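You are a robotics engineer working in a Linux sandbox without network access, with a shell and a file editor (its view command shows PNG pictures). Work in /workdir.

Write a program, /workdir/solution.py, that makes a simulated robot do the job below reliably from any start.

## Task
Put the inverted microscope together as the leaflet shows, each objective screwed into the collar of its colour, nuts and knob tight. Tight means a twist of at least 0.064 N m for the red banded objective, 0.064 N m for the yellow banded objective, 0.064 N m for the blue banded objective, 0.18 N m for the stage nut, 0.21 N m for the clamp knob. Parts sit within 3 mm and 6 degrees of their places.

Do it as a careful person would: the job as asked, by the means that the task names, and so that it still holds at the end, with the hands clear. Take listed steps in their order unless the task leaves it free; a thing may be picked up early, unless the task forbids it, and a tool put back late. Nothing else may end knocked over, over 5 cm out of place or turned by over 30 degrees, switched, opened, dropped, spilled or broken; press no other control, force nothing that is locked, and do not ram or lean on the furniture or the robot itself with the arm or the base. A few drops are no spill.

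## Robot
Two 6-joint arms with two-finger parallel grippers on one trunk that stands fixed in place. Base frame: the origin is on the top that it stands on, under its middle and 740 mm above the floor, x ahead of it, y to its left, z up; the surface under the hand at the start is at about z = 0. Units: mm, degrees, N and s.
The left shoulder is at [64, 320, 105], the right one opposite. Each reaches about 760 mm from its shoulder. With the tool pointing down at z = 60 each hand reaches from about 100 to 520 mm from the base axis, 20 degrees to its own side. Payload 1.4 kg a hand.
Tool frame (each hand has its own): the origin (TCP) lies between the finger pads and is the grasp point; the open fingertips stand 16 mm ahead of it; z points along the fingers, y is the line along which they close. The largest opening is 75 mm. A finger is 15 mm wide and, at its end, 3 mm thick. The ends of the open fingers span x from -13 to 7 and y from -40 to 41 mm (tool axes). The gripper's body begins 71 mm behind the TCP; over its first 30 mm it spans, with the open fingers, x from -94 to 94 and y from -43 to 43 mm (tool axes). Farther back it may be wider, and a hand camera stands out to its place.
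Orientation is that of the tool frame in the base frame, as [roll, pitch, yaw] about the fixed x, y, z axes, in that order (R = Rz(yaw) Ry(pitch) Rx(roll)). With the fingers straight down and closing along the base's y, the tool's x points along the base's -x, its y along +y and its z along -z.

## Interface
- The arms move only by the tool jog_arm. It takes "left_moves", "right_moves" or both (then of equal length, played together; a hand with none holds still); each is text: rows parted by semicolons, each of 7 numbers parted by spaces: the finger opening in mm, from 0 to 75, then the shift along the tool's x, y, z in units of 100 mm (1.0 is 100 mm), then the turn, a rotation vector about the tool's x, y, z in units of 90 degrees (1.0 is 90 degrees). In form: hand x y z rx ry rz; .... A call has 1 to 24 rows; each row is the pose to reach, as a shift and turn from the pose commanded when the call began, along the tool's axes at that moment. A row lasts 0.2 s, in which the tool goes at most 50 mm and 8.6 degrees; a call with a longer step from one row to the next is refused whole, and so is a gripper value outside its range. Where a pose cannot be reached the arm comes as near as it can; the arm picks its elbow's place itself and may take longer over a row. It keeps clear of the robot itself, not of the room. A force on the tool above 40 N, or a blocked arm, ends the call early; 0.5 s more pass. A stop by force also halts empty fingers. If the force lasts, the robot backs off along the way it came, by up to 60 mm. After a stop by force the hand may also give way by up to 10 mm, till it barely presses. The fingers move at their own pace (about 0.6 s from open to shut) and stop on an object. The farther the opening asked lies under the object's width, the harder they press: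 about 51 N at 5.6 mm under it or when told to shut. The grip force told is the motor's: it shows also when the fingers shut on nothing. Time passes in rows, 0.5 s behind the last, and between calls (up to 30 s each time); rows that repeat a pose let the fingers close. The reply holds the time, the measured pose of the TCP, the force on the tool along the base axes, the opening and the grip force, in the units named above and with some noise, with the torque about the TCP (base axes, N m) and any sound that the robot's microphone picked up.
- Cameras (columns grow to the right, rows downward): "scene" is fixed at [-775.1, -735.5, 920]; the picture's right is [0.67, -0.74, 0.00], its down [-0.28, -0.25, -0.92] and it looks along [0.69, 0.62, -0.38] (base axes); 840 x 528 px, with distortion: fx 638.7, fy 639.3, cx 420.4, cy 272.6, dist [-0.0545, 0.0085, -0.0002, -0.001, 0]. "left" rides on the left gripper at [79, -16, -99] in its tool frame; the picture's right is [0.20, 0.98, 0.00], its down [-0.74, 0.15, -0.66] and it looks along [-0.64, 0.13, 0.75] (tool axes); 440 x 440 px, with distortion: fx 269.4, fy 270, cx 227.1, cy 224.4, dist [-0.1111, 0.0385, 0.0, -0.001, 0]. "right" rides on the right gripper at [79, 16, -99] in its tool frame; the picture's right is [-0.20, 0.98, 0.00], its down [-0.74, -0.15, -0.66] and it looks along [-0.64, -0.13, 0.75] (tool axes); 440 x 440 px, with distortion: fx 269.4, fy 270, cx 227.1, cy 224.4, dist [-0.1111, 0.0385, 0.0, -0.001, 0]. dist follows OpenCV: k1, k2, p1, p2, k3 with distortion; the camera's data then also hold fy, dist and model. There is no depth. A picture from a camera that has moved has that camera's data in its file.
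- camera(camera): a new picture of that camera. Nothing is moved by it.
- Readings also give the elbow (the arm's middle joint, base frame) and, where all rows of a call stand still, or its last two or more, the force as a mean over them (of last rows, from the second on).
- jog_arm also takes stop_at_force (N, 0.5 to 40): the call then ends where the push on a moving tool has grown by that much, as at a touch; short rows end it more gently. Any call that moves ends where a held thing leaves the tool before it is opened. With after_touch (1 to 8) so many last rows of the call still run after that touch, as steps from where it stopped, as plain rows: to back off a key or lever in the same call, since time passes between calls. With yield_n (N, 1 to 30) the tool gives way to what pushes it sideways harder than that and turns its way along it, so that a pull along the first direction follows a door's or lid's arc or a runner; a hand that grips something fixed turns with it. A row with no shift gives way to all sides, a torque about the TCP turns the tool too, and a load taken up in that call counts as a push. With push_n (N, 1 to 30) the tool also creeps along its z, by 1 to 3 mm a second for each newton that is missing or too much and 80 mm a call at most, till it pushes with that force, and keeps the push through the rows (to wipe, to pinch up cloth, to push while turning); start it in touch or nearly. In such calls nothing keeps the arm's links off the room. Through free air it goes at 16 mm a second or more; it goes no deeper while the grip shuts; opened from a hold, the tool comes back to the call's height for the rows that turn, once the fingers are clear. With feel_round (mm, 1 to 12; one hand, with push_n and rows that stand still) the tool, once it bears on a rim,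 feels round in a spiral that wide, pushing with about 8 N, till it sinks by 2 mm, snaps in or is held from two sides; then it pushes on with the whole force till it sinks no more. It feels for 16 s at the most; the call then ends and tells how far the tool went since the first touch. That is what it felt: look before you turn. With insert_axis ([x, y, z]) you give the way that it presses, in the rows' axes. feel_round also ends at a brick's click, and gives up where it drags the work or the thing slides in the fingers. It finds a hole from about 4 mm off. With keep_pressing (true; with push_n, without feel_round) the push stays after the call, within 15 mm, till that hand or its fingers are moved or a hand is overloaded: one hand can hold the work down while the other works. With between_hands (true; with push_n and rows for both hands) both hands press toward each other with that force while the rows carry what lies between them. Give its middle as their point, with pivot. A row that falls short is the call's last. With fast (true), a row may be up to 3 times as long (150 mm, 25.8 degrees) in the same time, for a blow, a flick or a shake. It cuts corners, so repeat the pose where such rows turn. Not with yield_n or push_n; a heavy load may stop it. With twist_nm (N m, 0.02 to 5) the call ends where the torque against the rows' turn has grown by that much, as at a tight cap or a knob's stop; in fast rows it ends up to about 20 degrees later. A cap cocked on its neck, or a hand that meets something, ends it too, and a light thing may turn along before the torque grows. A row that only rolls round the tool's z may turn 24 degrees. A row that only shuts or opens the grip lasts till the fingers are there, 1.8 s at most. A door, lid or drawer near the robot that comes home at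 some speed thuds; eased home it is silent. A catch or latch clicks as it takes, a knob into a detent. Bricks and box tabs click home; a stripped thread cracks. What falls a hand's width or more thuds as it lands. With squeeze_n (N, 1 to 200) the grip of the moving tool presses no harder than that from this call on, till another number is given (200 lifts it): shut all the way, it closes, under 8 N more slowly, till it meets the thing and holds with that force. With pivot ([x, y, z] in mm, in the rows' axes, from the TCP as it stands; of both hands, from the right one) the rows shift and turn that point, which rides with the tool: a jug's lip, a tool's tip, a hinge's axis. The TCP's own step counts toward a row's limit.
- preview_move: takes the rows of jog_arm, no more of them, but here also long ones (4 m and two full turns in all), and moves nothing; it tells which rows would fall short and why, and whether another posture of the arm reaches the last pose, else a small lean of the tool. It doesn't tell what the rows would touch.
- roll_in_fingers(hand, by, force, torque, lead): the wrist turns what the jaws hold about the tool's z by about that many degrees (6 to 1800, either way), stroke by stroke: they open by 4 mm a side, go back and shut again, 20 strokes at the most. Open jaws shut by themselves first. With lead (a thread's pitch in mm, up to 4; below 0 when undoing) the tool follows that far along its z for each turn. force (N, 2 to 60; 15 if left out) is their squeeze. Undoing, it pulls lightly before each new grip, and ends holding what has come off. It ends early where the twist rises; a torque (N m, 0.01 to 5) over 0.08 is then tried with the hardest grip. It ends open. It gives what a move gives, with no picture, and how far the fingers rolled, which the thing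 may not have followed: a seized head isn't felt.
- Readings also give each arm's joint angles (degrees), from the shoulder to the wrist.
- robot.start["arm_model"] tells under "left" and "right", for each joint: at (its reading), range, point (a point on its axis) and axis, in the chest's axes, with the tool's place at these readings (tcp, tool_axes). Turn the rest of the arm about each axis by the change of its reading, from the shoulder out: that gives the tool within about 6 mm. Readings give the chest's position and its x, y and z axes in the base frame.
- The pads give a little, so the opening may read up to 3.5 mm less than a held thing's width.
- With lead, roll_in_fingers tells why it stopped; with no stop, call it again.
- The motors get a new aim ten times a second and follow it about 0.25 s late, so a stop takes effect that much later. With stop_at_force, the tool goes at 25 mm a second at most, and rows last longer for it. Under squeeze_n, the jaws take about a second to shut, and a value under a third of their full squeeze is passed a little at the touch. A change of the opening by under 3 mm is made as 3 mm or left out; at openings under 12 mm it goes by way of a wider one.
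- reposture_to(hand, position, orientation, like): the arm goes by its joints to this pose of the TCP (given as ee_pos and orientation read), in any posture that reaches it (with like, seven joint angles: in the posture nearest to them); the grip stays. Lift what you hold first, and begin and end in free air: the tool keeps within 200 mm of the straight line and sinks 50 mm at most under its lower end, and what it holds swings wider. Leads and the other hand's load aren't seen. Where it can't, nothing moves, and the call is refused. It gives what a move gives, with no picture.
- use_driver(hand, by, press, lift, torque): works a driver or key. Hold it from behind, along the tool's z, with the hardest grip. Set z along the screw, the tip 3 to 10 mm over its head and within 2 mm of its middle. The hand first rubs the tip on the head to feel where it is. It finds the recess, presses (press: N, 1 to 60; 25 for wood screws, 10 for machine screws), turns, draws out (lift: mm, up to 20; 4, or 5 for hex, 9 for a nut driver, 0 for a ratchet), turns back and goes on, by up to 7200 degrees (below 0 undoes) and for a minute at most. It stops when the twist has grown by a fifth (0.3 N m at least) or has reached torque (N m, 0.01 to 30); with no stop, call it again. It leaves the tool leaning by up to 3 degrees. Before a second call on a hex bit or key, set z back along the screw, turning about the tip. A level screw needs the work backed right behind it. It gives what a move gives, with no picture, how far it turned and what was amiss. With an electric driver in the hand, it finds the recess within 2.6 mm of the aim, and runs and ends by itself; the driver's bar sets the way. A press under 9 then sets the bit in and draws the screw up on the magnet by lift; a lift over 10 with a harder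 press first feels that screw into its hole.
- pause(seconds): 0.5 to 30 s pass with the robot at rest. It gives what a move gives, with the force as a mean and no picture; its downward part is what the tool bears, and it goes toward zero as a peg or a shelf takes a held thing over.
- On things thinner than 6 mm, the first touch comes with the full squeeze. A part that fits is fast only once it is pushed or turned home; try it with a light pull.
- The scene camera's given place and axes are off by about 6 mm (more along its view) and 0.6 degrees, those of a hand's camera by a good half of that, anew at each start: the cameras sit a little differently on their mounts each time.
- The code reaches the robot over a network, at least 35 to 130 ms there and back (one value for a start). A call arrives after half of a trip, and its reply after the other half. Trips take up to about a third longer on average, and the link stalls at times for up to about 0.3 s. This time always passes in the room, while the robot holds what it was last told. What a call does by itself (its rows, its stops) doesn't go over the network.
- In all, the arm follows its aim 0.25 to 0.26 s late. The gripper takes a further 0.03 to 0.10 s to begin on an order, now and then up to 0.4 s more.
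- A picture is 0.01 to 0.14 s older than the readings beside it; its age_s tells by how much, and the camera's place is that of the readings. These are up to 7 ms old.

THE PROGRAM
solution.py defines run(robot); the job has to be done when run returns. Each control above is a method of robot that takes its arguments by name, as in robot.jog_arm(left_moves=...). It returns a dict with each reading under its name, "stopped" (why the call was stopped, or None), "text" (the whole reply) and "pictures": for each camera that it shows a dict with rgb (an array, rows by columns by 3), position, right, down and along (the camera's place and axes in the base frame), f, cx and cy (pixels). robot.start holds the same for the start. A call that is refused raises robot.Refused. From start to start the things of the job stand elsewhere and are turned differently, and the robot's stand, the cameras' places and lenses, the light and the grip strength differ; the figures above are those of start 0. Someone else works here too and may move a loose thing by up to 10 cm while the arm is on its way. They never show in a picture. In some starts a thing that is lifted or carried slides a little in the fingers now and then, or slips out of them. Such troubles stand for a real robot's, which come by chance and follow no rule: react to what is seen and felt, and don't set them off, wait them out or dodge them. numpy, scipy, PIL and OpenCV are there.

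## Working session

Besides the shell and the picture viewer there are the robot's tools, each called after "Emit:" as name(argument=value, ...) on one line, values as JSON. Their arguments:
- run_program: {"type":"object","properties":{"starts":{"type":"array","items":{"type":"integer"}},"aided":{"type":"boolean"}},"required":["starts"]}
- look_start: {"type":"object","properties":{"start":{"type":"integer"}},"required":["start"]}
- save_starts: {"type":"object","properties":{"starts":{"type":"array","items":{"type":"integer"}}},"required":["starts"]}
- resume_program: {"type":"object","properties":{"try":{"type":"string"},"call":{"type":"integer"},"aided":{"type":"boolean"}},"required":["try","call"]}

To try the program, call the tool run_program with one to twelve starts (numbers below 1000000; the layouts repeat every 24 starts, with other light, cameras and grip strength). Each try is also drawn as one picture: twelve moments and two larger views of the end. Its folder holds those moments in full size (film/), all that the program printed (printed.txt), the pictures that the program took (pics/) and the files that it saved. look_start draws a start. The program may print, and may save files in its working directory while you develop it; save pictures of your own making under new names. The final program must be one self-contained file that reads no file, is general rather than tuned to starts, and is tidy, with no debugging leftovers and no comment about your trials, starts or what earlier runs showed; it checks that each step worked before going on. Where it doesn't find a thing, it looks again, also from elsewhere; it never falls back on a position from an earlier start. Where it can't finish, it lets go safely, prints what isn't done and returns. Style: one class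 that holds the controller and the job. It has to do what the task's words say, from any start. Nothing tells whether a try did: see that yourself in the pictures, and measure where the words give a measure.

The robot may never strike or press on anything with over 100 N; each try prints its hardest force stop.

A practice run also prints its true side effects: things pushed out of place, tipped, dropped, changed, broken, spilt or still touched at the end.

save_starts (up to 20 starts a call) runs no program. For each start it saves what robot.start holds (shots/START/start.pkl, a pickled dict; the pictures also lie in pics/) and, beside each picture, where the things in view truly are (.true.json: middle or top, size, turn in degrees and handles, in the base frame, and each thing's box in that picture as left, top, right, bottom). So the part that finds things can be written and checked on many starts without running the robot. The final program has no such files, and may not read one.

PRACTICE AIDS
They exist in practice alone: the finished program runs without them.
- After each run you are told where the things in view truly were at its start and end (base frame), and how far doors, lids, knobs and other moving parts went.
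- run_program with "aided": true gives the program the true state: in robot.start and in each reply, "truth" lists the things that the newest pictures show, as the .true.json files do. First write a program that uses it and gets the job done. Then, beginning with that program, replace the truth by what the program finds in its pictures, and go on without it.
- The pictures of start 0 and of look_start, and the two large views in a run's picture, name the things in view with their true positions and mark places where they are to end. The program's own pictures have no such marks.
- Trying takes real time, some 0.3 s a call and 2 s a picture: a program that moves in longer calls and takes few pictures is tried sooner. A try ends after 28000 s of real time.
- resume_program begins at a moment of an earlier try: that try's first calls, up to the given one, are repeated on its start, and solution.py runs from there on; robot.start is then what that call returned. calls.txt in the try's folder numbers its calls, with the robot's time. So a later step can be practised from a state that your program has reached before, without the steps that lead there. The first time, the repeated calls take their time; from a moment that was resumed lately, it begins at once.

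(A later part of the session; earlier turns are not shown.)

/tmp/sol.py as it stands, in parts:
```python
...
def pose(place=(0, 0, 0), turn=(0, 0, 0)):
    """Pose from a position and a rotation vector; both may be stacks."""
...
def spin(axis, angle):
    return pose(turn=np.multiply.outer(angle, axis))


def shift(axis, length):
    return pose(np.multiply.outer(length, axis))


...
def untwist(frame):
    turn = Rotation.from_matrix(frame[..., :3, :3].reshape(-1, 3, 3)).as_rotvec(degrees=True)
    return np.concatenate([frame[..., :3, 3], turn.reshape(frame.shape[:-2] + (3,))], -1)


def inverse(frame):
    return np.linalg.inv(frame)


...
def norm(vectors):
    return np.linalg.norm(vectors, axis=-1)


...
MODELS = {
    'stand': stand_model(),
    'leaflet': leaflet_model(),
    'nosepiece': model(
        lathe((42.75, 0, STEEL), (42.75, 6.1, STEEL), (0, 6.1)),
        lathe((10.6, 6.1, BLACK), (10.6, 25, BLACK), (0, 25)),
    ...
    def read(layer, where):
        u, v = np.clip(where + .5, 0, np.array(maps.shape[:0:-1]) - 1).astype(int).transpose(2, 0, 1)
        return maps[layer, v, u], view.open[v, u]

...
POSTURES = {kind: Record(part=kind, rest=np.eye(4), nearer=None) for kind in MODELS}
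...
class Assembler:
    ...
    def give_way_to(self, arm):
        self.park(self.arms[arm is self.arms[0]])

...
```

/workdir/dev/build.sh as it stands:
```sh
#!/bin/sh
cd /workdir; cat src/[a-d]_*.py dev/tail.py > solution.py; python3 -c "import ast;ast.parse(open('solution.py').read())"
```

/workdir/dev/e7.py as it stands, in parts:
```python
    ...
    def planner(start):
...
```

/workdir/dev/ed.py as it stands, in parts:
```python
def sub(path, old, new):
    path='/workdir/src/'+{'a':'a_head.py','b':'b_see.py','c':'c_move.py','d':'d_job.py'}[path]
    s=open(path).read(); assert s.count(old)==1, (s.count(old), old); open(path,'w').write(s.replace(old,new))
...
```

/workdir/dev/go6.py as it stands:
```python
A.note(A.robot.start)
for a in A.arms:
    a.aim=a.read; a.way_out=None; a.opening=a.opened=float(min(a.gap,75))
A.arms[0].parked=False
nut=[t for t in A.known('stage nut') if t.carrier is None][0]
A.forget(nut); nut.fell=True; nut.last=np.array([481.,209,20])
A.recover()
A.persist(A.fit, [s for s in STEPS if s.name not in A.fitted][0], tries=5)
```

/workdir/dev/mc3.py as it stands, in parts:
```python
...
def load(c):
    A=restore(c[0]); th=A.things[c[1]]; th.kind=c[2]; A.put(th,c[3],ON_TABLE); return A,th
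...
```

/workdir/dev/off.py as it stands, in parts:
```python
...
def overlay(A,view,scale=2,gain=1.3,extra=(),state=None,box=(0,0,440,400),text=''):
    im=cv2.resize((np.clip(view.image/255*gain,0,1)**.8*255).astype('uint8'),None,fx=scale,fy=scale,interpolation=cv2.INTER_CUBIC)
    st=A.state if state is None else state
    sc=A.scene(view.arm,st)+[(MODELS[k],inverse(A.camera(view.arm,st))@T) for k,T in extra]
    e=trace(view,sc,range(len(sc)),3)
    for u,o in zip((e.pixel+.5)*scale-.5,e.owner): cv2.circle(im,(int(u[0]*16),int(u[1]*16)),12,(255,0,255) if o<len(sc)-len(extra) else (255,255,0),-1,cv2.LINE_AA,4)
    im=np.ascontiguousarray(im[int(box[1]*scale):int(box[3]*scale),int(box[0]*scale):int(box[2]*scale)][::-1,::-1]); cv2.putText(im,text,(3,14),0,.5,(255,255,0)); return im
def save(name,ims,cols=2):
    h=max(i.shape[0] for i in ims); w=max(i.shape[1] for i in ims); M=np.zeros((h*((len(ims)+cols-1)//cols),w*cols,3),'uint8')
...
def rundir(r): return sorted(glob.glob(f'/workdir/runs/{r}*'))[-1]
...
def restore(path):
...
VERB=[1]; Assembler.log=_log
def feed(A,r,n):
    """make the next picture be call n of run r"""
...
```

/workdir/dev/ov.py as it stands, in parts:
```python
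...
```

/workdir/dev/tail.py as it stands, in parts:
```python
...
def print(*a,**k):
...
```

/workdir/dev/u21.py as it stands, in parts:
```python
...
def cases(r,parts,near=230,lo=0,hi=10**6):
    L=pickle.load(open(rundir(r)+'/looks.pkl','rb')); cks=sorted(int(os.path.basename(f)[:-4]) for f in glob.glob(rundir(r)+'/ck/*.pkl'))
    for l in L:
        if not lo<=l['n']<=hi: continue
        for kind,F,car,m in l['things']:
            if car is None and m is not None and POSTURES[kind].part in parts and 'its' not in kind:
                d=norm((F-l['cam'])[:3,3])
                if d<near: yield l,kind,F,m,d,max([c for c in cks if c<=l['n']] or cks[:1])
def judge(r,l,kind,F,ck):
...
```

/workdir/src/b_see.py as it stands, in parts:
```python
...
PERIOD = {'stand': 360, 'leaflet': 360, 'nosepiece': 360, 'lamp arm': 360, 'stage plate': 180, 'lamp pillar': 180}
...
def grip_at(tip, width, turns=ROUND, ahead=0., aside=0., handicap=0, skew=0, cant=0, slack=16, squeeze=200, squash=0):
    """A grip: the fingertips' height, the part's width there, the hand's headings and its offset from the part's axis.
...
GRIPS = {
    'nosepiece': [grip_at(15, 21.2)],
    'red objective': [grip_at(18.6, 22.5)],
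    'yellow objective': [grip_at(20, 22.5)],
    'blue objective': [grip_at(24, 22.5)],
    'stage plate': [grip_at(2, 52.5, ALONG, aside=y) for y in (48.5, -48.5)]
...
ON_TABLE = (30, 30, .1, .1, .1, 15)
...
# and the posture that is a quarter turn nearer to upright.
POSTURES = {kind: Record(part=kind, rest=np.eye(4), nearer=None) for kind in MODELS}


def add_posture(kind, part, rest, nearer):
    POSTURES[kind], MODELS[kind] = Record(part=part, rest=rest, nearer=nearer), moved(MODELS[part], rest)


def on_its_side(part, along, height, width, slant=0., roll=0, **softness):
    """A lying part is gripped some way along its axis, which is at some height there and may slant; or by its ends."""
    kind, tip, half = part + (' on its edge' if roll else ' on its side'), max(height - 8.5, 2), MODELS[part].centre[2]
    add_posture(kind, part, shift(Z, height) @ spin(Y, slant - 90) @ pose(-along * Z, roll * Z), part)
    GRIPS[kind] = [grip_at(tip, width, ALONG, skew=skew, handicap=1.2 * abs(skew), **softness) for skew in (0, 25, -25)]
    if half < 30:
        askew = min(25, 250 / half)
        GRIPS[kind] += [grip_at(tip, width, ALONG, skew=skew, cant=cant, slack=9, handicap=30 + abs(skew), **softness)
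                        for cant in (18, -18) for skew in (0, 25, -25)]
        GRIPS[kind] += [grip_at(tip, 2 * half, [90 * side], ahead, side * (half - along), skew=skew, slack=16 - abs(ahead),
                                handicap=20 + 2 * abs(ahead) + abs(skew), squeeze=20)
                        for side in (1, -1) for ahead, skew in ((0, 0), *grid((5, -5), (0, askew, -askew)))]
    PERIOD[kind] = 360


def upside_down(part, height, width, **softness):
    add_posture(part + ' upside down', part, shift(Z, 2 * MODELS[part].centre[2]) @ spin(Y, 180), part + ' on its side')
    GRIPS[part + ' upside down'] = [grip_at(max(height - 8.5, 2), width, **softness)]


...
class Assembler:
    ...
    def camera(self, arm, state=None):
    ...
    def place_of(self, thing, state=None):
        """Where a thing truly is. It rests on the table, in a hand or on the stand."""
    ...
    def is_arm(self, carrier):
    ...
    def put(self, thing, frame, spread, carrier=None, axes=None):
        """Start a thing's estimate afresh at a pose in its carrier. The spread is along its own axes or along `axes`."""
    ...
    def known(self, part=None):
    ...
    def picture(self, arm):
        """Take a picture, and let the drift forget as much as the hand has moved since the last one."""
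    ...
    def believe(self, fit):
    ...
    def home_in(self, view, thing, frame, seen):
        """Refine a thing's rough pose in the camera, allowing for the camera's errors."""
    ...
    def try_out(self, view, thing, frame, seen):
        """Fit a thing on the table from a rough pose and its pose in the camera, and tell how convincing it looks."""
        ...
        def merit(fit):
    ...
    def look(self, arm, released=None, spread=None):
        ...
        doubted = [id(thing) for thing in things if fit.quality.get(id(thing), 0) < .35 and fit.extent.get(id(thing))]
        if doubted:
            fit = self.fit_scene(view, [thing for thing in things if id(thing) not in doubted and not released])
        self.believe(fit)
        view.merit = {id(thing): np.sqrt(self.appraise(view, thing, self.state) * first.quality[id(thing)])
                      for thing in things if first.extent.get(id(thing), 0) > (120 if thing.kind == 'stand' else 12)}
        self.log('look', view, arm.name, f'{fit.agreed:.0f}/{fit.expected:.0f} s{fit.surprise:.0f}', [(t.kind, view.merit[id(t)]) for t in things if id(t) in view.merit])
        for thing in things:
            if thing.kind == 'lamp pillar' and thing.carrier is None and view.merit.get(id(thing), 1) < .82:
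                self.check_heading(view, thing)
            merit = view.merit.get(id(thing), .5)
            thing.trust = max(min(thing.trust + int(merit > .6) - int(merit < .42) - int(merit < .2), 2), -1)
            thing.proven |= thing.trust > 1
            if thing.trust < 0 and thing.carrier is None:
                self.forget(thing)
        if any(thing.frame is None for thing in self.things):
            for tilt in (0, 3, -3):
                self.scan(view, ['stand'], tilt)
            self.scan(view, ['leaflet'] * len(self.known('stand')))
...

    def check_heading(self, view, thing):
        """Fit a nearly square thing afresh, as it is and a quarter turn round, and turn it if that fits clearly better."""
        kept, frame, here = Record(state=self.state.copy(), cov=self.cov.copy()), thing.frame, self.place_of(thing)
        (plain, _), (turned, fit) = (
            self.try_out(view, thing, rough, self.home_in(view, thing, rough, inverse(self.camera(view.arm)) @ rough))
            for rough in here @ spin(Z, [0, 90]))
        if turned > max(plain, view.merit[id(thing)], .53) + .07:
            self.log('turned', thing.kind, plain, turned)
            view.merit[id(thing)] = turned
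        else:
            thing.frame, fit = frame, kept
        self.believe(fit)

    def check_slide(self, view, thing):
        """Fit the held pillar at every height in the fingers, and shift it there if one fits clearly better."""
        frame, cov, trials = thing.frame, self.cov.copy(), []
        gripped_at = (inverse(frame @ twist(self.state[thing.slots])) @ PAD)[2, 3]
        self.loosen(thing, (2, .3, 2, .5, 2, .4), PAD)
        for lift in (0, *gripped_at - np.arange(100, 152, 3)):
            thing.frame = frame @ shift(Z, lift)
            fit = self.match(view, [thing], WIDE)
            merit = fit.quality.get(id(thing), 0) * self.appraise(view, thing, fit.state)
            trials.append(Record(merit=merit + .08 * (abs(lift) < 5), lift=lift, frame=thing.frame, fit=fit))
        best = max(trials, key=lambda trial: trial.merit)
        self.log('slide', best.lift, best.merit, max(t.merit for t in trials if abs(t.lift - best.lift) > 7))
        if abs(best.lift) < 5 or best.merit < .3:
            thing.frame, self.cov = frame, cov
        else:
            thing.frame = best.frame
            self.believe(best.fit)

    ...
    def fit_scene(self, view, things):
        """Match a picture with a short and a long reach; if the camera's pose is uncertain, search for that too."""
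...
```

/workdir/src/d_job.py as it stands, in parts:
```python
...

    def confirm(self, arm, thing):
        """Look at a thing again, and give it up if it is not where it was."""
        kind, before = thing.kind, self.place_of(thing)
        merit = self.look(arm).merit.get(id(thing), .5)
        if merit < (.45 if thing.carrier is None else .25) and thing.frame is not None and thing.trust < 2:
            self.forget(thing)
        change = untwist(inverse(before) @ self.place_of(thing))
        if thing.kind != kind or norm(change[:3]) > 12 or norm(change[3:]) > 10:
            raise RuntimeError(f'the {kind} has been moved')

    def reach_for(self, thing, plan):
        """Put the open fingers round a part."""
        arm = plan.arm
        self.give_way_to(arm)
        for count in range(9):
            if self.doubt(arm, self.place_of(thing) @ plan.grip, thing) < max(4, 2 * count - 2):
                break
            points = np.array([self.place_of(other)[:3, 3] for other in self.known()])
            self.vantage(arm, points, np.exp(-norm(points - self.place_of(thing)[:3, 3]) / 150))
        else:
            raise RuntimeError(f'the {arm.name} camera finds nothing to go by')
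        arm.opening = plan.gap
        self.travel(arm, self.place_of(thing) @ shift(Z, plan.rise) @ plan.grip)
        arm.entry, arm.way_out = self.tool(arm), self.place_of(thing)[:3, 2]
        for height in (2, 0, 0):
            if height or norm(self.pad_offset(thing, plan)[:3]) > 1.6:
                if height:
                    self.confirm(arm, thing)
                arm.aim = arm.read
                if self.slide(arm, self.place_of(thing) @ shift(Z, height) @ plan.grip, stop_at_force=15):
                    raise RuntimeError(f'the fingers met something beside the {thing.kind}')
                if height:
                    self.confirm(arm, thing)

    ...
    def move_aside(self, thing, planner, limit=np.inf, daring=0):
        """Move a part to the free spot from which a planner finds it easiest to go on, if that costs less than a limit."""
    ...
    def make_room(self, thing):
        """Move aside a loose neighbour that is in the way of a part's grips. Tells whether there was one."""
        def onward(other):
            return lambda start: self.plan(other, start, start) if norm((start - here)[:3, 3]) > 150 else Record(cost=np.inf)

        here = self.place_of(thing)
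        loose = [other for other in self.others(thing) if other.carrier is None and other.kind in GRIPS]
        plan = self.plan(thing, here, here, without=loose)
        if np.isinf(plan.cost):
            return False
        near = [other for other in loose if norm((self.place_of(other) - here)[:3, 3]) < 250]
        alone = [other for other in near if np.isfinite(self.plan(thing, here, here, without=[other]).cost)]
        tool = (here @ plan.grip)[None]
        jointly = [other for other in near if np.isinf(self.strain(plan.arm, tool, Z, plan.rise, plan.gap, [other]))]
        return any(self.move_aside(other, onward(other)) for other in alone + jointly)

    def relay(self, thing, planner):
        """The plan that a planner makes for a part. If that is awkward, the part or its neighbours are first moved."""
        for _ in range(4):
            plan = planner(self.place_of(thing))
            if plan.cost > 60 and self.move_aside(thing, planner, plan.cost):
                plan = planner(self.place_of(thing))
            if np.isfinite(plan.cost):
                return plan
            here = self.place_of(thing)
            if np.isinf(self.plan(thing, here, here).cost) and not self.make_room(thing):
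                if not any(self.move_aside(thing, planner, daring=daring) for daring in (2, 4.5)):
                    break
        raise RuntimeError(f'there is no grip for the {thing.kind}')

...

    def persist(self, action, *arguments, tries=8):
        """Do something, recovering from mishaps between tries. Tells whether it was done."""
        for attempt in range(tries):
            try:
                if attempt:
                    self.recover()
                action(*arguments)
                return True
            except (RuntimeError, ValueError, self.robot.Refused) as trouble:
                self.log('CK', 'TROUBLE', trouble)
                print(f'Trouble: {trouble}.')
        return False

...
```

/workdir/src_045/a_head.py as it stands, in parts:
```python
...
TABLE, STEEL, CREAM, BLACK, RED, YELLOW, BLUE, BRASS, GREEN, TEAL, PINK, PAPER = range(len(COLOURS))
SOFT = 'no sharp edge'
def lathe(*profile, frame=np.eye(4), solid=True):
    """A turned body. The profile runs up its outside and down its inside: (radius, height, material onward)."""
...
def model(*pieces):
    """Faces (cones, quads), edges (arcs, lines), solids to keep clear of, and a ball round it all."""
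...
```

```bash
cd /workdir/dev; cat > u22.py <<'EOF'
from u21 import *
import collections
parts=[p.part for k,p in POSTURES.items() if 'upside' in k]
R=collections.defaultdict(list)
for r in sys.argv[1:]:
    try:
        for l,kind,F,m,d,ck in cases(r,parts):
            if r>'041' or 'upside' in kind:
                o=judge(r,l,kind,F,ck); R[kind].append((round(100*(o[1]-o[0])),round(100*max(o))))
    except Exception as e: print(r,repr(e))
for k in sorted(R): print(k,sorted(R[k],reverse='upside' not in k)[:22],len(R[k]))
EOF
(ulimit -v 2500000; timeout 570 python3 u22.py 033_start0 033_start2 034_start0 034_start1 034_start2 034_start7 034_start8 040_start30 040_start34 046_start22 046_start51 044_start29 044_start35 044_start52)
```

```text
clamp knob [(-7, 74), (-14, 82), (-15, 66), (-20, 81), (-22, 84), (-22, 75), (-25, 86), (-25, 73), (-27, 84), (-27, 81), (-29, 75), (-32, 76), (-32, 75), (-33, 81), (-35, 76), (-36, 71), (-43, 84), (-43, 79), (-44, 81), (-45, 82), (-45, 80), (-50, 85)] 23
clamp knob upside down [(-5, 78), (25, 70), (31, 78), (32, 72)] 4
condenser [(0, 26), (-44, 79), (-48, 82), (-48, 78), (-50, 72), (-51, 78), (-53, 84), (-53, 83), (-54, 77), (-55, 80), (-56, 78), (-56, 77), (-57, 77), (-58, 82), (-59, 84), (-59, 82), (-59, 78), (-65, 83)] 18
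condenser upside down [(-3, 13), (1, 15), (35, 59), (35, 62), (39, 67), (43, 70), (44, 67), (50, 73), (51, 69)] 9
dish ring [(2, 42), (-15, 75), (-24, 76), (-28, 70), (-29, 66), (-30, 74), (-31, 73), (-31, 68), (-33, 74), (-34, 81), (-35, 73), (-35, 62), (-37, 69), (-45, 78)] 14
dish ring upside down [(-2, 35), (11, 54), (18, 63)] 3
eyecup [(-26, 82), (-26, 74), (-26, 74), (-27, 88), (-28, 87), (-28, 83), (-29, 87), (-29, 85), (-30, 86), (-31, 80), (-32, 84), (-32, 83), (-33, 87), (-33, 87), (-33, 86), (-33, 85), (-33, 82), (-33, 82), (-33, 80), (-33, 76), (-34, 85), (-34, 85)] 73
eyecup upside down [(-1, 13), (10, 25), (23, 73), (28, 79), (36, 80), (37, 80), (39, 82), (40, 85), (46, 84), (47, 89), (48, 85), (48, 88), (48, 89), (49, 84)] 14
eyepiece [(40, 40), (1, 19), (0, 21), (-5, 37), (-9, 48), (-17, 55), (-18, 66), (-18, 64), (-19, 55), (-20, 68), (-20, 68), (-20, 59), (-21, 67), (-21, 66), (-21, 60), (-22, 69), (-22, 67), (-23, 70), (-23, 68), (-23, 64), (-23, 63), (-24, 69)] 74
eyepiece upside down [(27, 61), (27, 66), (30, 56), (32, 69), (37, 71), (42, 77), (44, 76)] 7
lamp housing [(5, 14), (1, 12), (-25, 73), (-27, 73), (-31, 78), (-31, 68), (-32, 73), (-33, 79), (-35, 74), (-35, 73), (-35, 71), (-36, 74), (-37, 77), (-40, 77), (-41, 81), (-41, 75), (-42, 80), (-42, 72), (-44, 82), (-45, 73)] 20
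lamp housing upside down [(-3, 18), (-2, 36), (11, 60), (15, 56), (24, 60), (24, 67), (40, 48), (43, 69)] 8
light filter [(3, 70), (2, 75), (2, 75), (2, 63), (0, 75), (0, 74), (0, 66), (-2, 60), (-3, 56), (-5, 64), (-6, 58), (-7, 72), (-7, 71), (-8, 68), (-9, 70), (-9, 62), (-9, 36), (-12, 74)] 18
stage nut [(-6, 61), (-7, 63), (-10, 64), (-11, 62), (-12, 71), (-13, 63), (-15, 79), (-15, 75), (-15, 74), (-16, 77), (-17, 79), (-17, 78), (-17, 75), (-18, 79), (-19, 76), (-20, 51), (-21, 77), (-22, 78), (-25, 75), (-27, 69), (-30, 71), (-30, 67)] 30
stage nut upside down [(-11, 68), (-9, 66), (8, 67), (10, 54)] 4
```

```bash
cd /workdir/dev; cat > fix5.py <<'EOF'
from ed import *
s=open('/workdir/src/b_see.py').read()
a=s.index('    def check_heading('); b=s.index('    def check_slide(')
s=s[:a]+'''    def reconsider(self, view, thing, kind, turn):
        """Fit a thing afresh, as it is and in a like posture turned round, and take that one if it fits clearly better."""
        def trial(posture, rough):
            thing.kind = posture
            return self.try_out(view, thing, rough, self.home_in(view, thing, rough, inverse(self.camera(view.arm)) @ rough))

        kept = Record(state=self.state.copy(), cov=self.cov.copy(), frame=thing.frame, kind=thing.kind)
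        here, middle = self.place_of(thing), pose(MODELS[thing.kind].centre)
        (plain, _), (other, fit) = trial(thing.kind, here), trial(kind, here @ middle @ spin(Z, turn) @ inverse(middle))
        if other > max(plain, view.merit[id(thing)], .53) + .07:
            self.log('turned', kept.kind, kind, plain, other)
            view.merit[id(thing)] = other
        else:
            thing.kind, thing.frame, fit = kept.kind, kept.frame, kept
        self.believe(fit)

'''+s[b:]
open('/workdir/src/b_see.py','w').write(s)
sub('b','''            if thing.kind == 'lamp pillar' and thing.carrier is None and view.merit.get(id(thing), 1) < .82:
                self.check_heading(view, thing)
''','''            if thing.carrier is None and view.merit.get(id(thing), 1) < .82:
                if thing.kind == 'lamp pillar':
                    self.reconsider(view, thing, thing.kind, 90)
                elif thing.fell and thing.kind in LOOK_ALIKE:
                    self.reconsider(view, thing, LOOK_ALIKE[thing.kind], 180)
''')
sub('b','''POSTURES = {kind: Record(part=kind, rest=np.eye(4), nearer=None) for kind in MODELS}
''','''POSTURES = {kind: Record(part=kind, rest=np.eye(4), nearer=None) for kind in MODELS}
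# What a posture becomes when the part's ends are swapped; from afar the two look much the same.
LOOK_ALIKE = {}
''')
sub('b',"    PERIOD[kind] = 360\n","    PERIOD[kind], LOOK_ALIKE[kind] = 360, kind\n")
sub('b','''    add_posture(part + ' upside down', part, shift(Z, 2 * MODELS[part].centre[2]) @ spin(Y, 180), part + ' on its side')
    GRIPS[part + ' upside down'] = [grip_at(max(height - 8.5, 2), width, **softness)]
''','''    kind = part + ' upside down'
    add_posture(kind, part, shift(Z, 2 * MODELS[part].centre[2]) @ spin(Y, 180), part + ' on its side')
    GRIPS[kind] = [grip_at(max(height - 8.5, 2), width, **softness)]
    LOOK_ALIKE[part], LOOK_ALIKE[kind] = kind, part
''')
sub('d','''    def confirm(self, arm, thing):
        """Look at a thing again, and give it up if it is not where it was."""
        kind, before = thing.kind, self.place_of(thing)
''','''    def confirm(self, arm, thing, kind):
        """Look at a thing again, and give it up if it is not where and how it was."""
        before = self.place_of(thing)
''')
sub('d','''        arm = plan.arm
        self.give_way_to(arm)
        for count in range(9):''','''        arm, kind = plan.arm, thing.kind
        self.give_way_to(arm)
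        for count in range(9):''')
s=open('/workdir/src/d_job.py').read().replace('self.confirm(arm, thing)','self.confirm(arm, thing, kind)'); open('/workdir/src/d_job.py','w').write(s)
sub('d','''        for _ in range(4):
            plan = planner(self.place_of(thing))
            if plan.cost > 60 and self.move_aside(thing, planner, plan.cost):
                plan = planner(self.place_of(thing))
            if np.isfinite(plan.cost):
''','''        kind = thing.kind
        for _ in range(4):
            plan = planner(self.place_of(thing))
            if plan.cost > 60 and self.move_aside(thing, planner, plan.cost):
                plan = planner(self.place_of(thing))
            if thing.kind != kind:
                raise RuntimeError(f'the {kind} has tipped over')
            if np.isfinite(plan.cost):
''')
sub('d',"*arguments, tries=8):","*arguments, tries=14):")
EOF
python3 fix5.py; cat > u23.py <<'EOF'
from off import *
VERB[0]=0
for r in sys.argv[1:]:
    L=pickle.load(open(rundir(r)+'/looks.pkl','rb')); cks=sorted(int(os.path.basename(f)[:-4]) for f in glob.glob(rundir(r)+'/ck/*.pkl')); out=[]
    for l in L:
        for kind,F,car,m in l['things']:
            if car is None and m is not None and ('its' in kind or r[:3]=='047' and 'nut' in kind) and F[2,3]<5:
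                try:
                    A=restore(f"{rundir(r)}/ck/{max([c for c in cks if c<=l['n']] or cks[:1])}.pkl"); arm=feed(A,r,l['n'])
                    for a in A.arms: a.held=None
                    view=A.picture(arm); part=POSTURES[kind].part
                    th=min([t for t in A.things if t.part==part],key=lambda t:(t.carrier is not None and not A.is_arm(t.carrier),0 if t.frame is None else norm((A.place_of(t)-F)[:3,3])))
                    for t in A.things:
                        if A.is_arm(t.carrier): t.frame=t.carrier=None
                    th.frame=None
                    A.believe(A.fit_scene(view,[t for t in A.known() if t.kind!='leaflet']))
                    u=untwist(A.camera(arm)@inverse(l['cam'])@F); th.kind=kind; A.put(th,pose((*u[:2],0),u[5]*Z),ON_TABLE); view.merit[id(th)]=m
                    A.reconsider(view,th,LOOK_ALIKE[kind],180)
                    out.append(f"{l['n']}:{kind.split()[0 if 'obj' in kind or 'eye' in kind or 'cond' in kind else 1]}{'~' if 'its' in kind else '^' if 'ups' in kind else ''}"+(f"!{m:.2f}>{view.merit[id(th)]:.2f}" if view.merit[id(th)]!=m else ''))
                except Exception as e: out.append(repr(e)[:50])
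    print(r,' '.join(out),flush=True)
EOF
grep -l "FOUND [a-z ]*on its side" ../runs/0[3-4]*/log.txt | cut -d/ -f3 | tr '\n' ' '; echo; (ulimit -v 2500000; timeout 560 python3 u23.py 047_start22 034_start0 034_start1 034_start2 034_start7 034_start8 040_start30 040_start34)
```

```text
033_start2 033_start6 033_start7 033_start8 034_start0 034_start1 034_start2 034_start6 034_start7 034_start8 035_start3 040_start25 040_start26 040_start30 040_start31 040_start36 042_start31 043_start31 044_start39 044_start52 044_start60 047_start22 
047_start22 324:nut~ 326:nut~ 328:nut~ 342:nut 344:nut!0.63>0.72 346:nut!0.60>0.72 348:nut 467:nut!0.51>0.65 469:nut^ 471:nut^ 473:nut^ 488:nut~ 490:nut~ 492:nut~ 506:nut~ 508:nut~ 510:nut~ 521:nut 523:nut!0.36>0.72 530:nut!0.44>0.68 532:nut 534:nut 536:nut 538:nut!0.34>0.70
034_start0 50:blue~ 54:blue~ 57:blue~ 59:blue~ 97:knob~ 99:knob~ 101:knob~ 116:knob~ 118:knob~ 120:knob~ 161:knob~ 163:knob~ 165:knob~ 178:knob~ 180:knob~ 182:knob~ 220:condenser~ 235:condenser~ 238:condenser~ 240:condenser~
034_start1 45:condenser~ 48:condenser~ 50:condenser~ 63:condenser~ 66:condenser~ 68:condenser~ 111:condenser~ 118:condenser~ 120:condenser~ 123:condenser~ 135:condenser~ 140:condenser~ 151:condenser~ 153:condenser~ 155:condenser~ 170:condenser~ 176:condenser~ 178:condenser~ 180:condenser~ 182:condenser~ 205:housing~ 208:housing~ 210:housing~ 224:housing~ 227:housing~ 229:housing~ 250:condenser~ 264:condenser~ 299:housing~ 305:housing~ 307:housing~ 323:housing~!0.40>0.62 324:housing~!0.40>0.62 326:housing~!0.45>0.69 327:housing~ 333:condenser~ 333:housing~ 335:housing~ 344:housing~ 350:condenser~ 350:housing~ 352:condenser~ 352:housing~ 356:condenser~
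034_start2 60:eyecup~ 64:eyecup~ 66:eyecup~ 83:eyecup~ 85:eyecup~ 87:eyecup~ 148:eyecup~ 150:eyecup~ 152:eyecup~ 167:eyecup~ 170:eyecup~ 172:eyecup~ 210:nut~ 215:nut~ 217:nut~ 219:nut~
034_start7 54:red~ 58:red~ 61:red~ 63:red~ 100:nut~ 102:nut~ 104:nut~ 118:nut~ 120:nut~ 122:nut~ 163:nut~ 166:nut~ 168:nut~ 182:nut~ 185:nut~ 187:nut~ 227:pillar~ 232:pillar~ 234:pillar~ 236:pillar~
034_start8 59:eyepiece~ 63:eyepiece~ 65:eyepiece~ 67:eyepiece~ 107:ring~ 109:ring~ 111:ring~ 125:ring~ 127:ring~ 129:ring~ 169:ring~ 201:housing~ 203:ring~ 205:housing~ 207:housing~ 209:housing~ 223:housing~ 226:ring~ 226:housing~ 228:housing~ 232:ring~
040_start30 76:red~ 78:red~ 80:red~ 82:red~ 95:red~ 98:red~ 100:red~ 244:blue~ 246:blue~ 248:blue~ 262:blue~ 265:blue~ 267:blue~ 1013:eyepiece~ 1015:eyepiece~ 1063:eyepiece~ 1065:eyepiece~ 1067:eyepiece~ 1077:eyepiece~ 1079:eyepiece~ 1081:eyepiece~
040_start34 758:eyepiece~ 761:eyepiece~ 763:eyepiece~ 780:eyepiece~ 782:eyepiece~ 784:eyepiece~
```

```bash
cd /workdir/dev; python3 ov.py 034_start1 307 323 326 327 s=.55 cols=4 2>&1 | tail -2; grep "^\[3[12][0-9] \|^\[33[0-9] " ../runs/034_start1/log.txt | cut -c1-150 | grep -v travel | head -30
```

```text
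[311 800s] slip lamp housing on its side [ 1.74  0.05 -2.64 -0.17 -0.32 -0.33] 1.42
[311 800s] look left 82/106 s0 housing~58
[311 800s] in hand [ 0.29 -0.18 -2.91 -0.23 -0.   -0.23] 48.3 [-2.8 -4.5 -2.7]
[316 817s] look left 167/192 s3 plate85 dish78 housing~56
[316 817s] CK lamp housing on its side brought
[318 820s] look left 156/193 s2 plate84 dish78 housing~48
[318 820s] lined [ 0.75  0.6   7.59  0.19 -0.26  0.15]
[323 827s] slip lamp housing on its side [-1.95  4.54  0.    0.    0.   -0.72] 2.34
[323 827s] far lamp housing on its side 0.43 0.5 0.16 0.21 [-12.04  -0.07   0.02  -0.01  -0.01   0.66]
[323 827s] look left 70/161 s2 housing~40
[324 827s] far lamp housing on its side 0.43 0.52 0.16 0.2 [ 0.36 -0.1   0.96  0.02  1.35  0.85]
[324 827s] look left 70/161 s1 housing~40
[324 827s] inspected [-1.65  4.19  0.3  -0.    0.01 -0.26] 0.4
[326 832s] look left 209/251 s3 plate90 dish76 pillar77 arm78 housing~45
[327 832s] slip lamp housing on its side [-11.84   3.68  -0.     0.    -0.     0.61] 2.38
[327 832s] look left 62/95 s0 housing~50
[327 832s] inspected [-10.62   4.26  -0.03  -0.    -0.03   0.4 ] 0.5
[327 832s] CK lamp housing on its side relayed
[327 832s] plan lamp housing on its side right cost 32.47 pitch 45 width 49.5 [ 11. -25. 149.  59.  45. -93.]
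[333 849s] look right 240/374 s69 nosepiece46 plate47 nut20 pillar33 condenser~46 filter61 housing~45 eyepiece31
[335 855s] look right 193/299 s20 plate73 nut61 pillar74 filter70 housing~36
[335 855s] forget lamp housing on its side
[335 855s] CK TROUBLE the lamp housing upside down is not where it was
```

View /workdir/v/a.png

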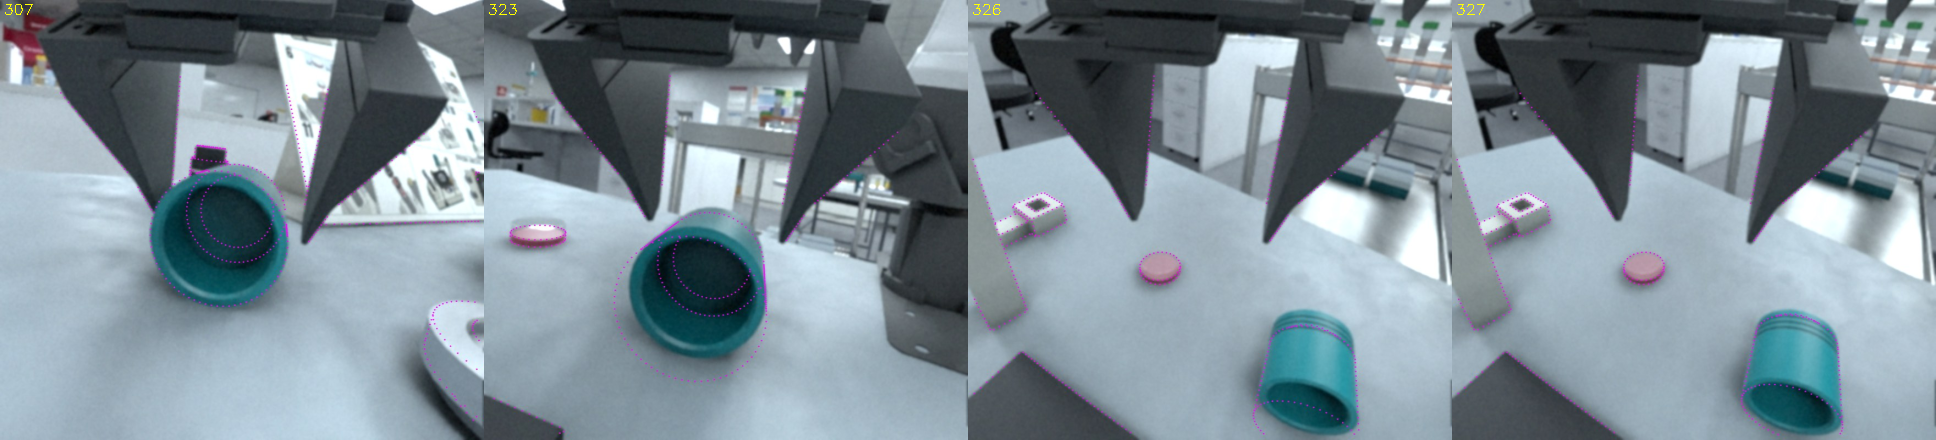

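```bash
cd /workdir/dev; cat > u24.py <<'EOF'
from off import *
r='034_start1'; ims=[]
L=pickle.load(open(rundir(r)+'/looks.pkl','rb')); cks=sorted(int(os.path.basename(f)[:-4]) for f in glob.glob(rundir(r)+'/ck/*.pkl'))
for l in L:
  if l['n'] in (305,323,326):
    kind,F,car,m=[t for t in l['things'] if 'housing' in t[0]][0]
    A=restore(f"{rundir(r)}/ck/{max([c for c in cks if c<=l['n']])}.pkl"); arm=feed(A,r,l['n'])
    for a in A.arms: a.held=None
    view=A.picture(arm); th=[t for t in A.things if t.part=='lamp housing'][0]; th.frame=th.carrier=None
    A.believe(A.fit_scene(view,[t for t in A.known() if t.kind!='leaflet']))
    u=untwist(A.camera(arm)@inverse(l['cam'])@F); th.kind=kind; here=pose((*u[:2],0),u[5]*Z); mid=pose(MODELS[kind].centre); cov=A.cov.copy()
    for t in (0,180):
        rough=here@mid@spin(Z,t)@inverse(mid)
        mm,fit=A.try_out(view,th,rough,A.home_in(view,th,rough,inverse(A.camera(arm))@rough))
        ims.append(overlay(A,view,1.3,state=fit.state,text=f"{l['n']} {t} {mm:.2f}"))
save('/workdir/v/a.png',ims[::2]+ims[1::2],3)
EOF
(ulimit -v 2500000; timeout 200 python3 u24.py); grep -n "'lamp housing':" -A3 ../src/a_head.py
```

```text
304:    'lamp housing': model(lathe((24.75, 0, TEAL), (24.75, 43.8, TEAL), (18.9, 50, TEAL), (0, 50))),
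305-    'eyepiece': model(lathe((11.3, 0, STEEL), (11.3, 22, BLACK, SOFT), (14.9, 22, BLACK), (14.9, 32.2, STEEL),
306-                            (14.9, 34.6, BLACK), (14.9, 44, BLACK), (12.4, 44, BLACK, SOFT), (12.4, 53, BLACK, SOFT),
307-                            (11.6, 54, BLACK), (7.9, 54, STEEL), (0, 54))),
```

View /workdir/v/a.png

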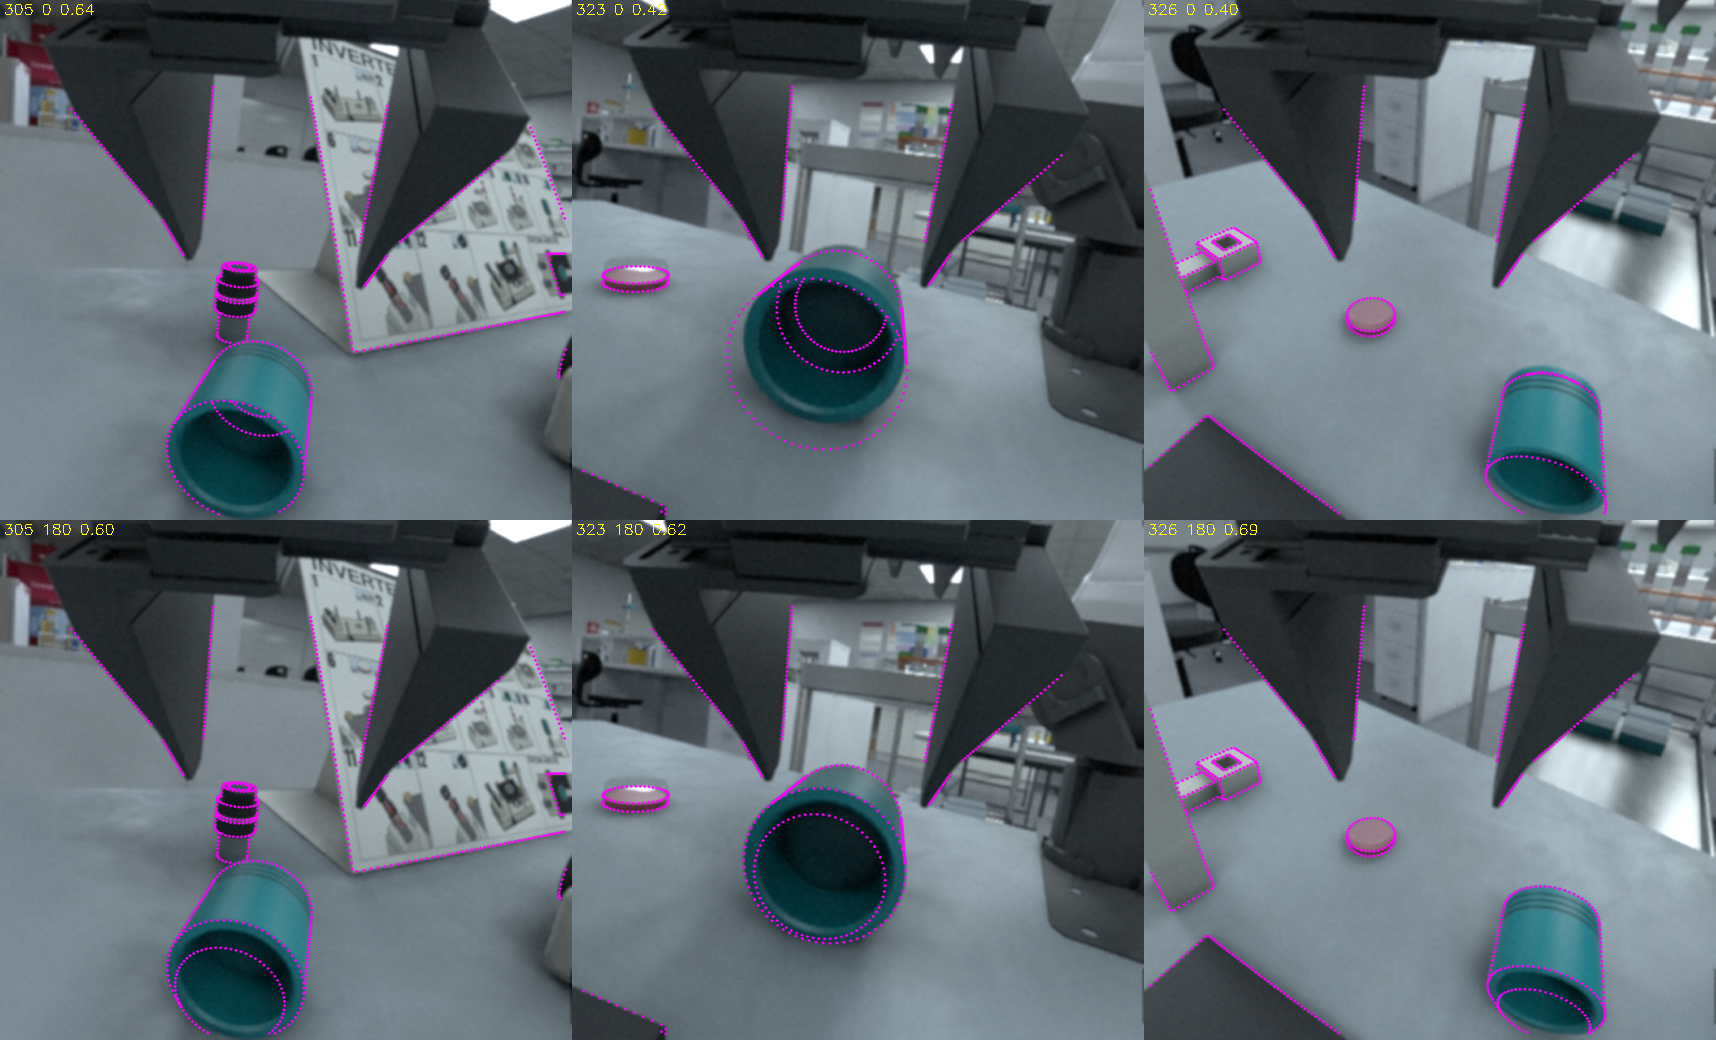

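```bash
cd /workdir/dev; sed -n '/^def lathe/,/^def box/p' ../src/a_head.py | head -50; cat > fix6.py <<'EOF'
from ed import *
sub('b',"    PERIOD[kind], LOOK_ALIKE[kind] = 360, kind\n","    PERIOD[kind] = 360\n")
sub('b',"# What a posture becomes when the part's ends are swapped; from afar the two look much the same.\n","# Upright and upside down, by each other: from afar the two look much the same.\n")
sub('b','''        here, middle = self.place_of(thing), pose(MODELS[thing.kind].centre)
        (plain, _), (other, fit) = trial(thing.kind, here), trial(kind, here @ middle @ spin(Z, turn) @ inverse(middle))
''','''        here = self.place_of(thing)
        (plain, _), (other, fit) = trial(thing.kind, here), trial(kind, here @ spin(Z, turn))
''')
sub('b',"def reconsider(self, view, thing, kind, turn):","def reconsider(self, view, thing, kind, turn=0):")
sub('b',"as it is and in a like posture turned round, and take that one if it fits clearly better.","as it is and in a like posture or heading, and take that one if it fits clearly better.")
sub('b',"LOOK_ALIKE[thing.kind], 180)","LOOK_ALIKE[thing.kind])")
sub('a',"    'lamp housing': model(lathe((24.75, 0, TEAL), (24.75, 43.8, TEAL), (18.9, 50, TEAL), (0, 50))),\n",
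 "    'lamp housing': model(lathe((0, 42, TEAL, SOFT), (20.4, 42, TEAL, SOFT), (20.4, 0, TEAL), (24.75, 0, TEAL),\n                                (24.75, 43.8, TEAL), (18.9, 50, TEAL), (0, 50))),\n")
EOF
python3 -c "
from off import *
m=MODELS['lamp housing']; print(m.centre,m.radius,m.solids)"; python3 fix6.py; python3 -c "
from off import *
m=MODELS['lamp housing']; print(m.centre,m.radius,m.solids)"; (ulimit -v 2500000; timeout 200 python3 u24.py)
```

```text
def lathe(*profile, frame=np.eye(4), solid=True):
    """A turned body. The profile runs up its outside and down its inside: (radius, height, material onward)."""
    origin, (across, along, axis) = frame[:3, 3], frame[:3, :3].T
    cones = [[*origin, *axis, *a[:2], *b[:2], a[2]] for a, b in zip(profile, profile[1:])]
    arcs = [[*origin + axis * z, *across * r, *along * r] for r, z, *rest in profile if r and SOFT not in rest]
    radii, heights = np.array([point[:2] for point in profile]).T
    middle = frame @ shift(Z, (heights.max() + heights.min()) / 2)
    return dict(cones=cones, arcs=arcs, solids=[[*inverse(middle)[:3].flat, radii.max(), 0, np.ptp(heights) / 2]] * solid)


def corners(x0, x1, y, z):
    return np.array([(x0, -y, z), (x1, -y, z), (x1, y, z), (x0, y, z)], float)


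def band(first, second, material, edges=''):
    """Four faces between two rings of corners, with edges on the first ring (a), the second (b) or between (c)."""
    a, b = np.roll(first, -1, 0), np.roll(second, -1, 0)
    ends = dict(a=np.c_[first, a], b=np.c_[second, b], c=np.c_[first, second])
    return dict(quads=np.c_[first, a, b, second, [material] * 4], lines=[line for key in edges for line in ends[key]])


def block(x0, x1, y, z0, z1, material, edges='abc', hole=None, solid=True):
    """A box, with an upright rectangular hole (half length, half width) if one is given."""
    top, x = corners(x0, x1, y, z1), (x0 + x1) / 2
    dx, dy = hole or (0, 0)
    mouth = corners(x - dx, x + dx, dy, z1)
    pieces = [band(corners(x0, x1, y, z0), top, material, edges), band(top, mouth, material, 'b' * bool(hole))]
    if hole:
        pieces.append(band(mouth, corners(x - dx, x + dx, dy, z0), material))
    box = [*pose((-x, 0, -(z0 + z1) / 2))[:3].flat, (x1 - x0) / 2, y, (z1 - z0) / 2]
    return merged(*pieces, dict(solids=[box] * solid))


def merged(*pieces):
    widths = dict(cones=11, quads=13, arcs=9, lines=6, solids=15)
    return {key: np.array([row for piece in pieces for row in piece.get(key, ())], float).reshape(-1, width)
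            for key, width in widths.items()}


def model(*pieces):
    """Faces (cones, quads), edges (arcs, lines), solids to keep clear of, and a ball round it all."""
    body = Record(**merged(*pieces))
    ends = np.r_[body.cones[:, [0, 1, 2, 3, 4, 5, 6, 7]], body.cones[:, [0, 1, 2, 3, 4, 5, 8, 9]]]
    points = np.r_[ends[:, :3] + ends[:, 3:6] * ends[:, 7:], body.quads[:, :12].reshape(-1, 3)]
    reach = np.r_[ends[:, 6], np.zeros(4 * len(body.quads))]
    body.centre = (points.min(0) + points.max(0)) / 2
    body.radius = (norm(points - body.centre) + reach).max()
    return body


[ 0.  0. 25.] 49.75 [[  1.     0.     0.     0.     0.     1.     0.     0.     0.     0.     1.   -25.    24.75   0.    25.  ]]
[ 0.  0. 25.] 49.75 [[  1.     0.     0.     0.     0.     1.     0.     0.     0.     0.     1.   -25.    24.75   0.    25.  ]]
```

View /workdir/v/a.png

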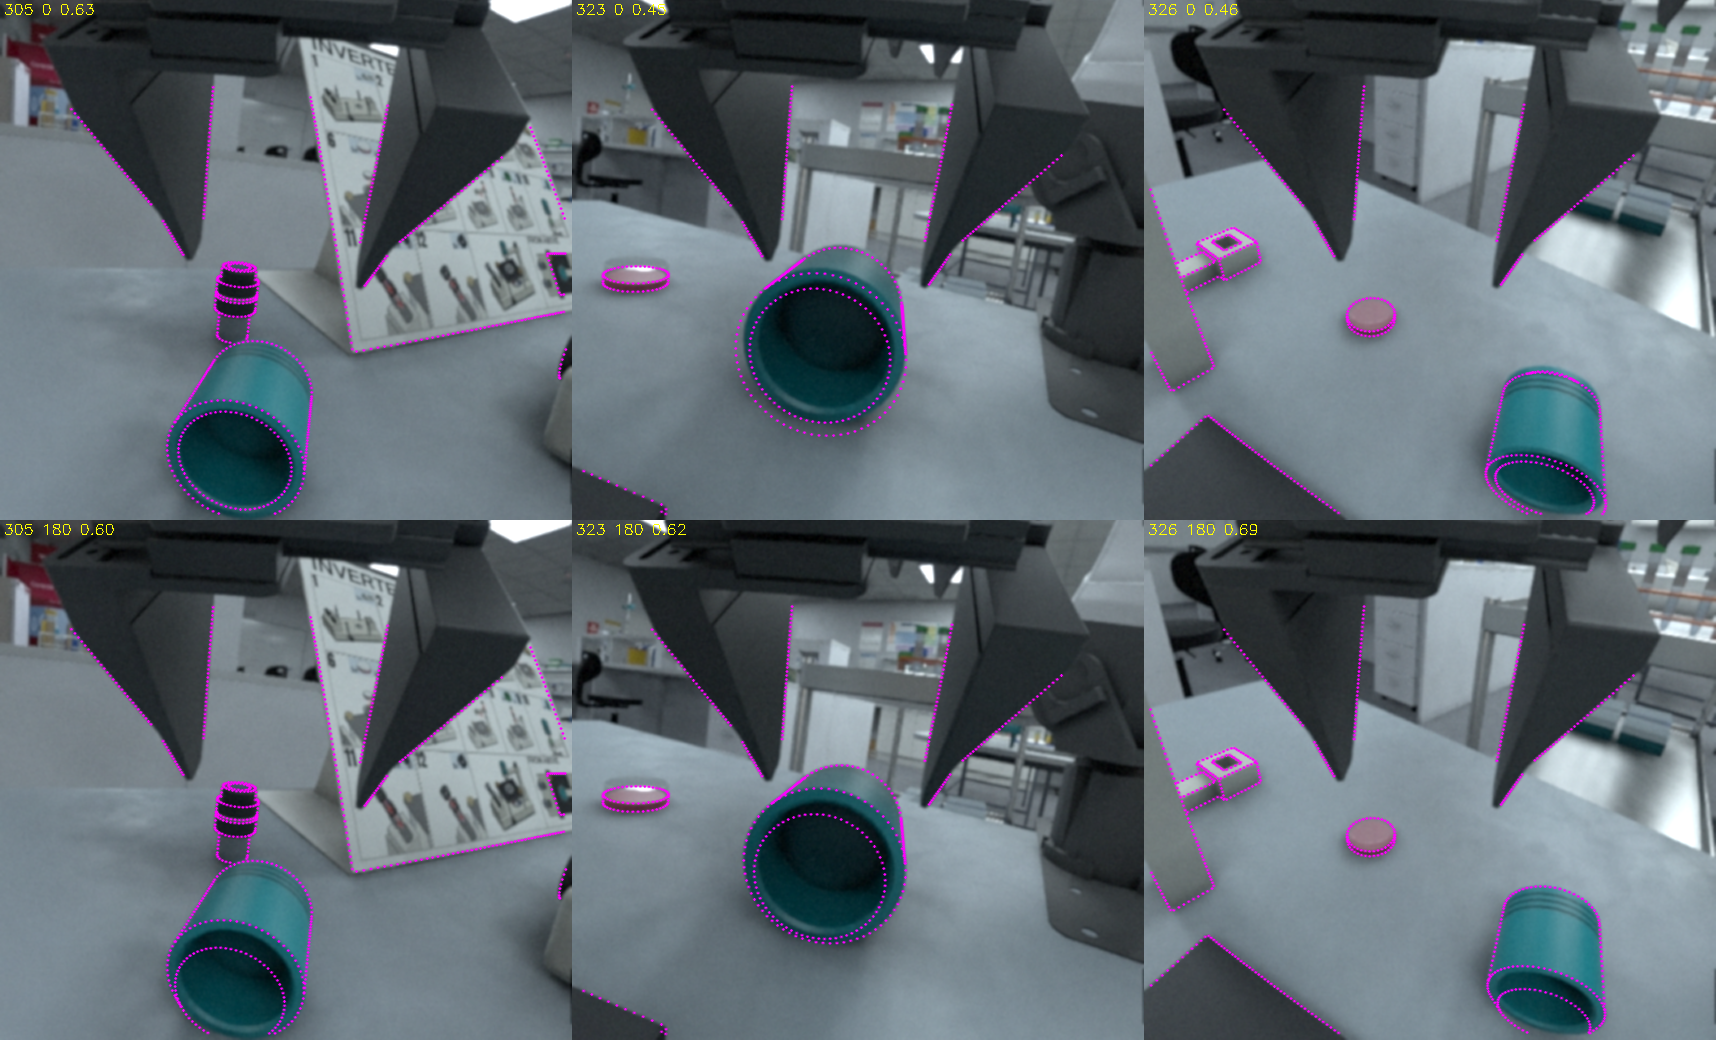

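```bash
cd /workdir/dev; (ulimit -v 2500000; timeout 300 python3 u21.py "lamp housing" 033_start2 034_start1 046_start51 044_start29 | cut -c1-110); sed -i 's/tries=5/tries=14/' go6.py; echo "/workdir/runs/046_start22/ck/310.pkl /workdir/dev/go6.py" > resume.txt; sh build.sh
```

```text
033_start2 26 lamp housing d 225 merit 0.8 [0.81 0.55] diff -0.27
033_start2 142 lamp housing d 184 merit 0.71 [0.74 0.26] diff -0.48
033_start2 144 lamp housing d 146 merit 0.65 [0.65 0.42] diff -0.23
033_start2 197 lamp housing upside down d 208 merit 0.53 [0.08 0.08] diff 0.01
034_start1 27 lamp housing d 209 merit 0.75 [0.76 0.36] diff -0.4
034_start1 29 lamp housing d 178 merit 0.76 [0.76 0.42] diff -0.34
034_start1 34 lamp housing d 207 merit 0.77 [0.76 0.4 ] diff -0.36
034_start1 189 lamp housing d 181 merit 0.75 [0.75 0.24] diff -0.52
034_start1 191 lamp housing d 145 merit 0.7 [0.7  0.42] diff -0.28
034_start1 243 lamp housing upside down d 144 merit 0.66 [0.18 0.23] diff 0.05
034_start1 280 lamp housing upside down d 224 merit 0.41 [0.41 0.59] diff 0.18
034_start1 282 lamp housing upside down d 179 merit 0.63 [0.25 0.64] diff 0.39
034_start1 284 lamp housing upside down d 143 merit 0.52 [0.36 0.51] diff 0.15
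034_start1 367 lamp housing d 205 merit 0.41 [0.19 0.17] diff -0.02
034_start1 368 lamp housing d 198 merit 0.68 [0.19 0.17] diff -0.02
046_start51 731 lamp housing d 185 merit 0.73 [0.73 0.34] diff -0.39
046_start51 733 lamp housing d 150 merit 0.71 [0.71 0.3 ] diff -0.41
044_start29 666 lamp housing d 229 merit 0.77 [0.77 0.43] diff -0.35
044_start29 714 lamp housing d 177 merit 0.71 [0.72 0.26] diff -0.46
044_start29 716 lamp housing d 136 merit 0.73 [0.73 0.47] diff -0.26
```

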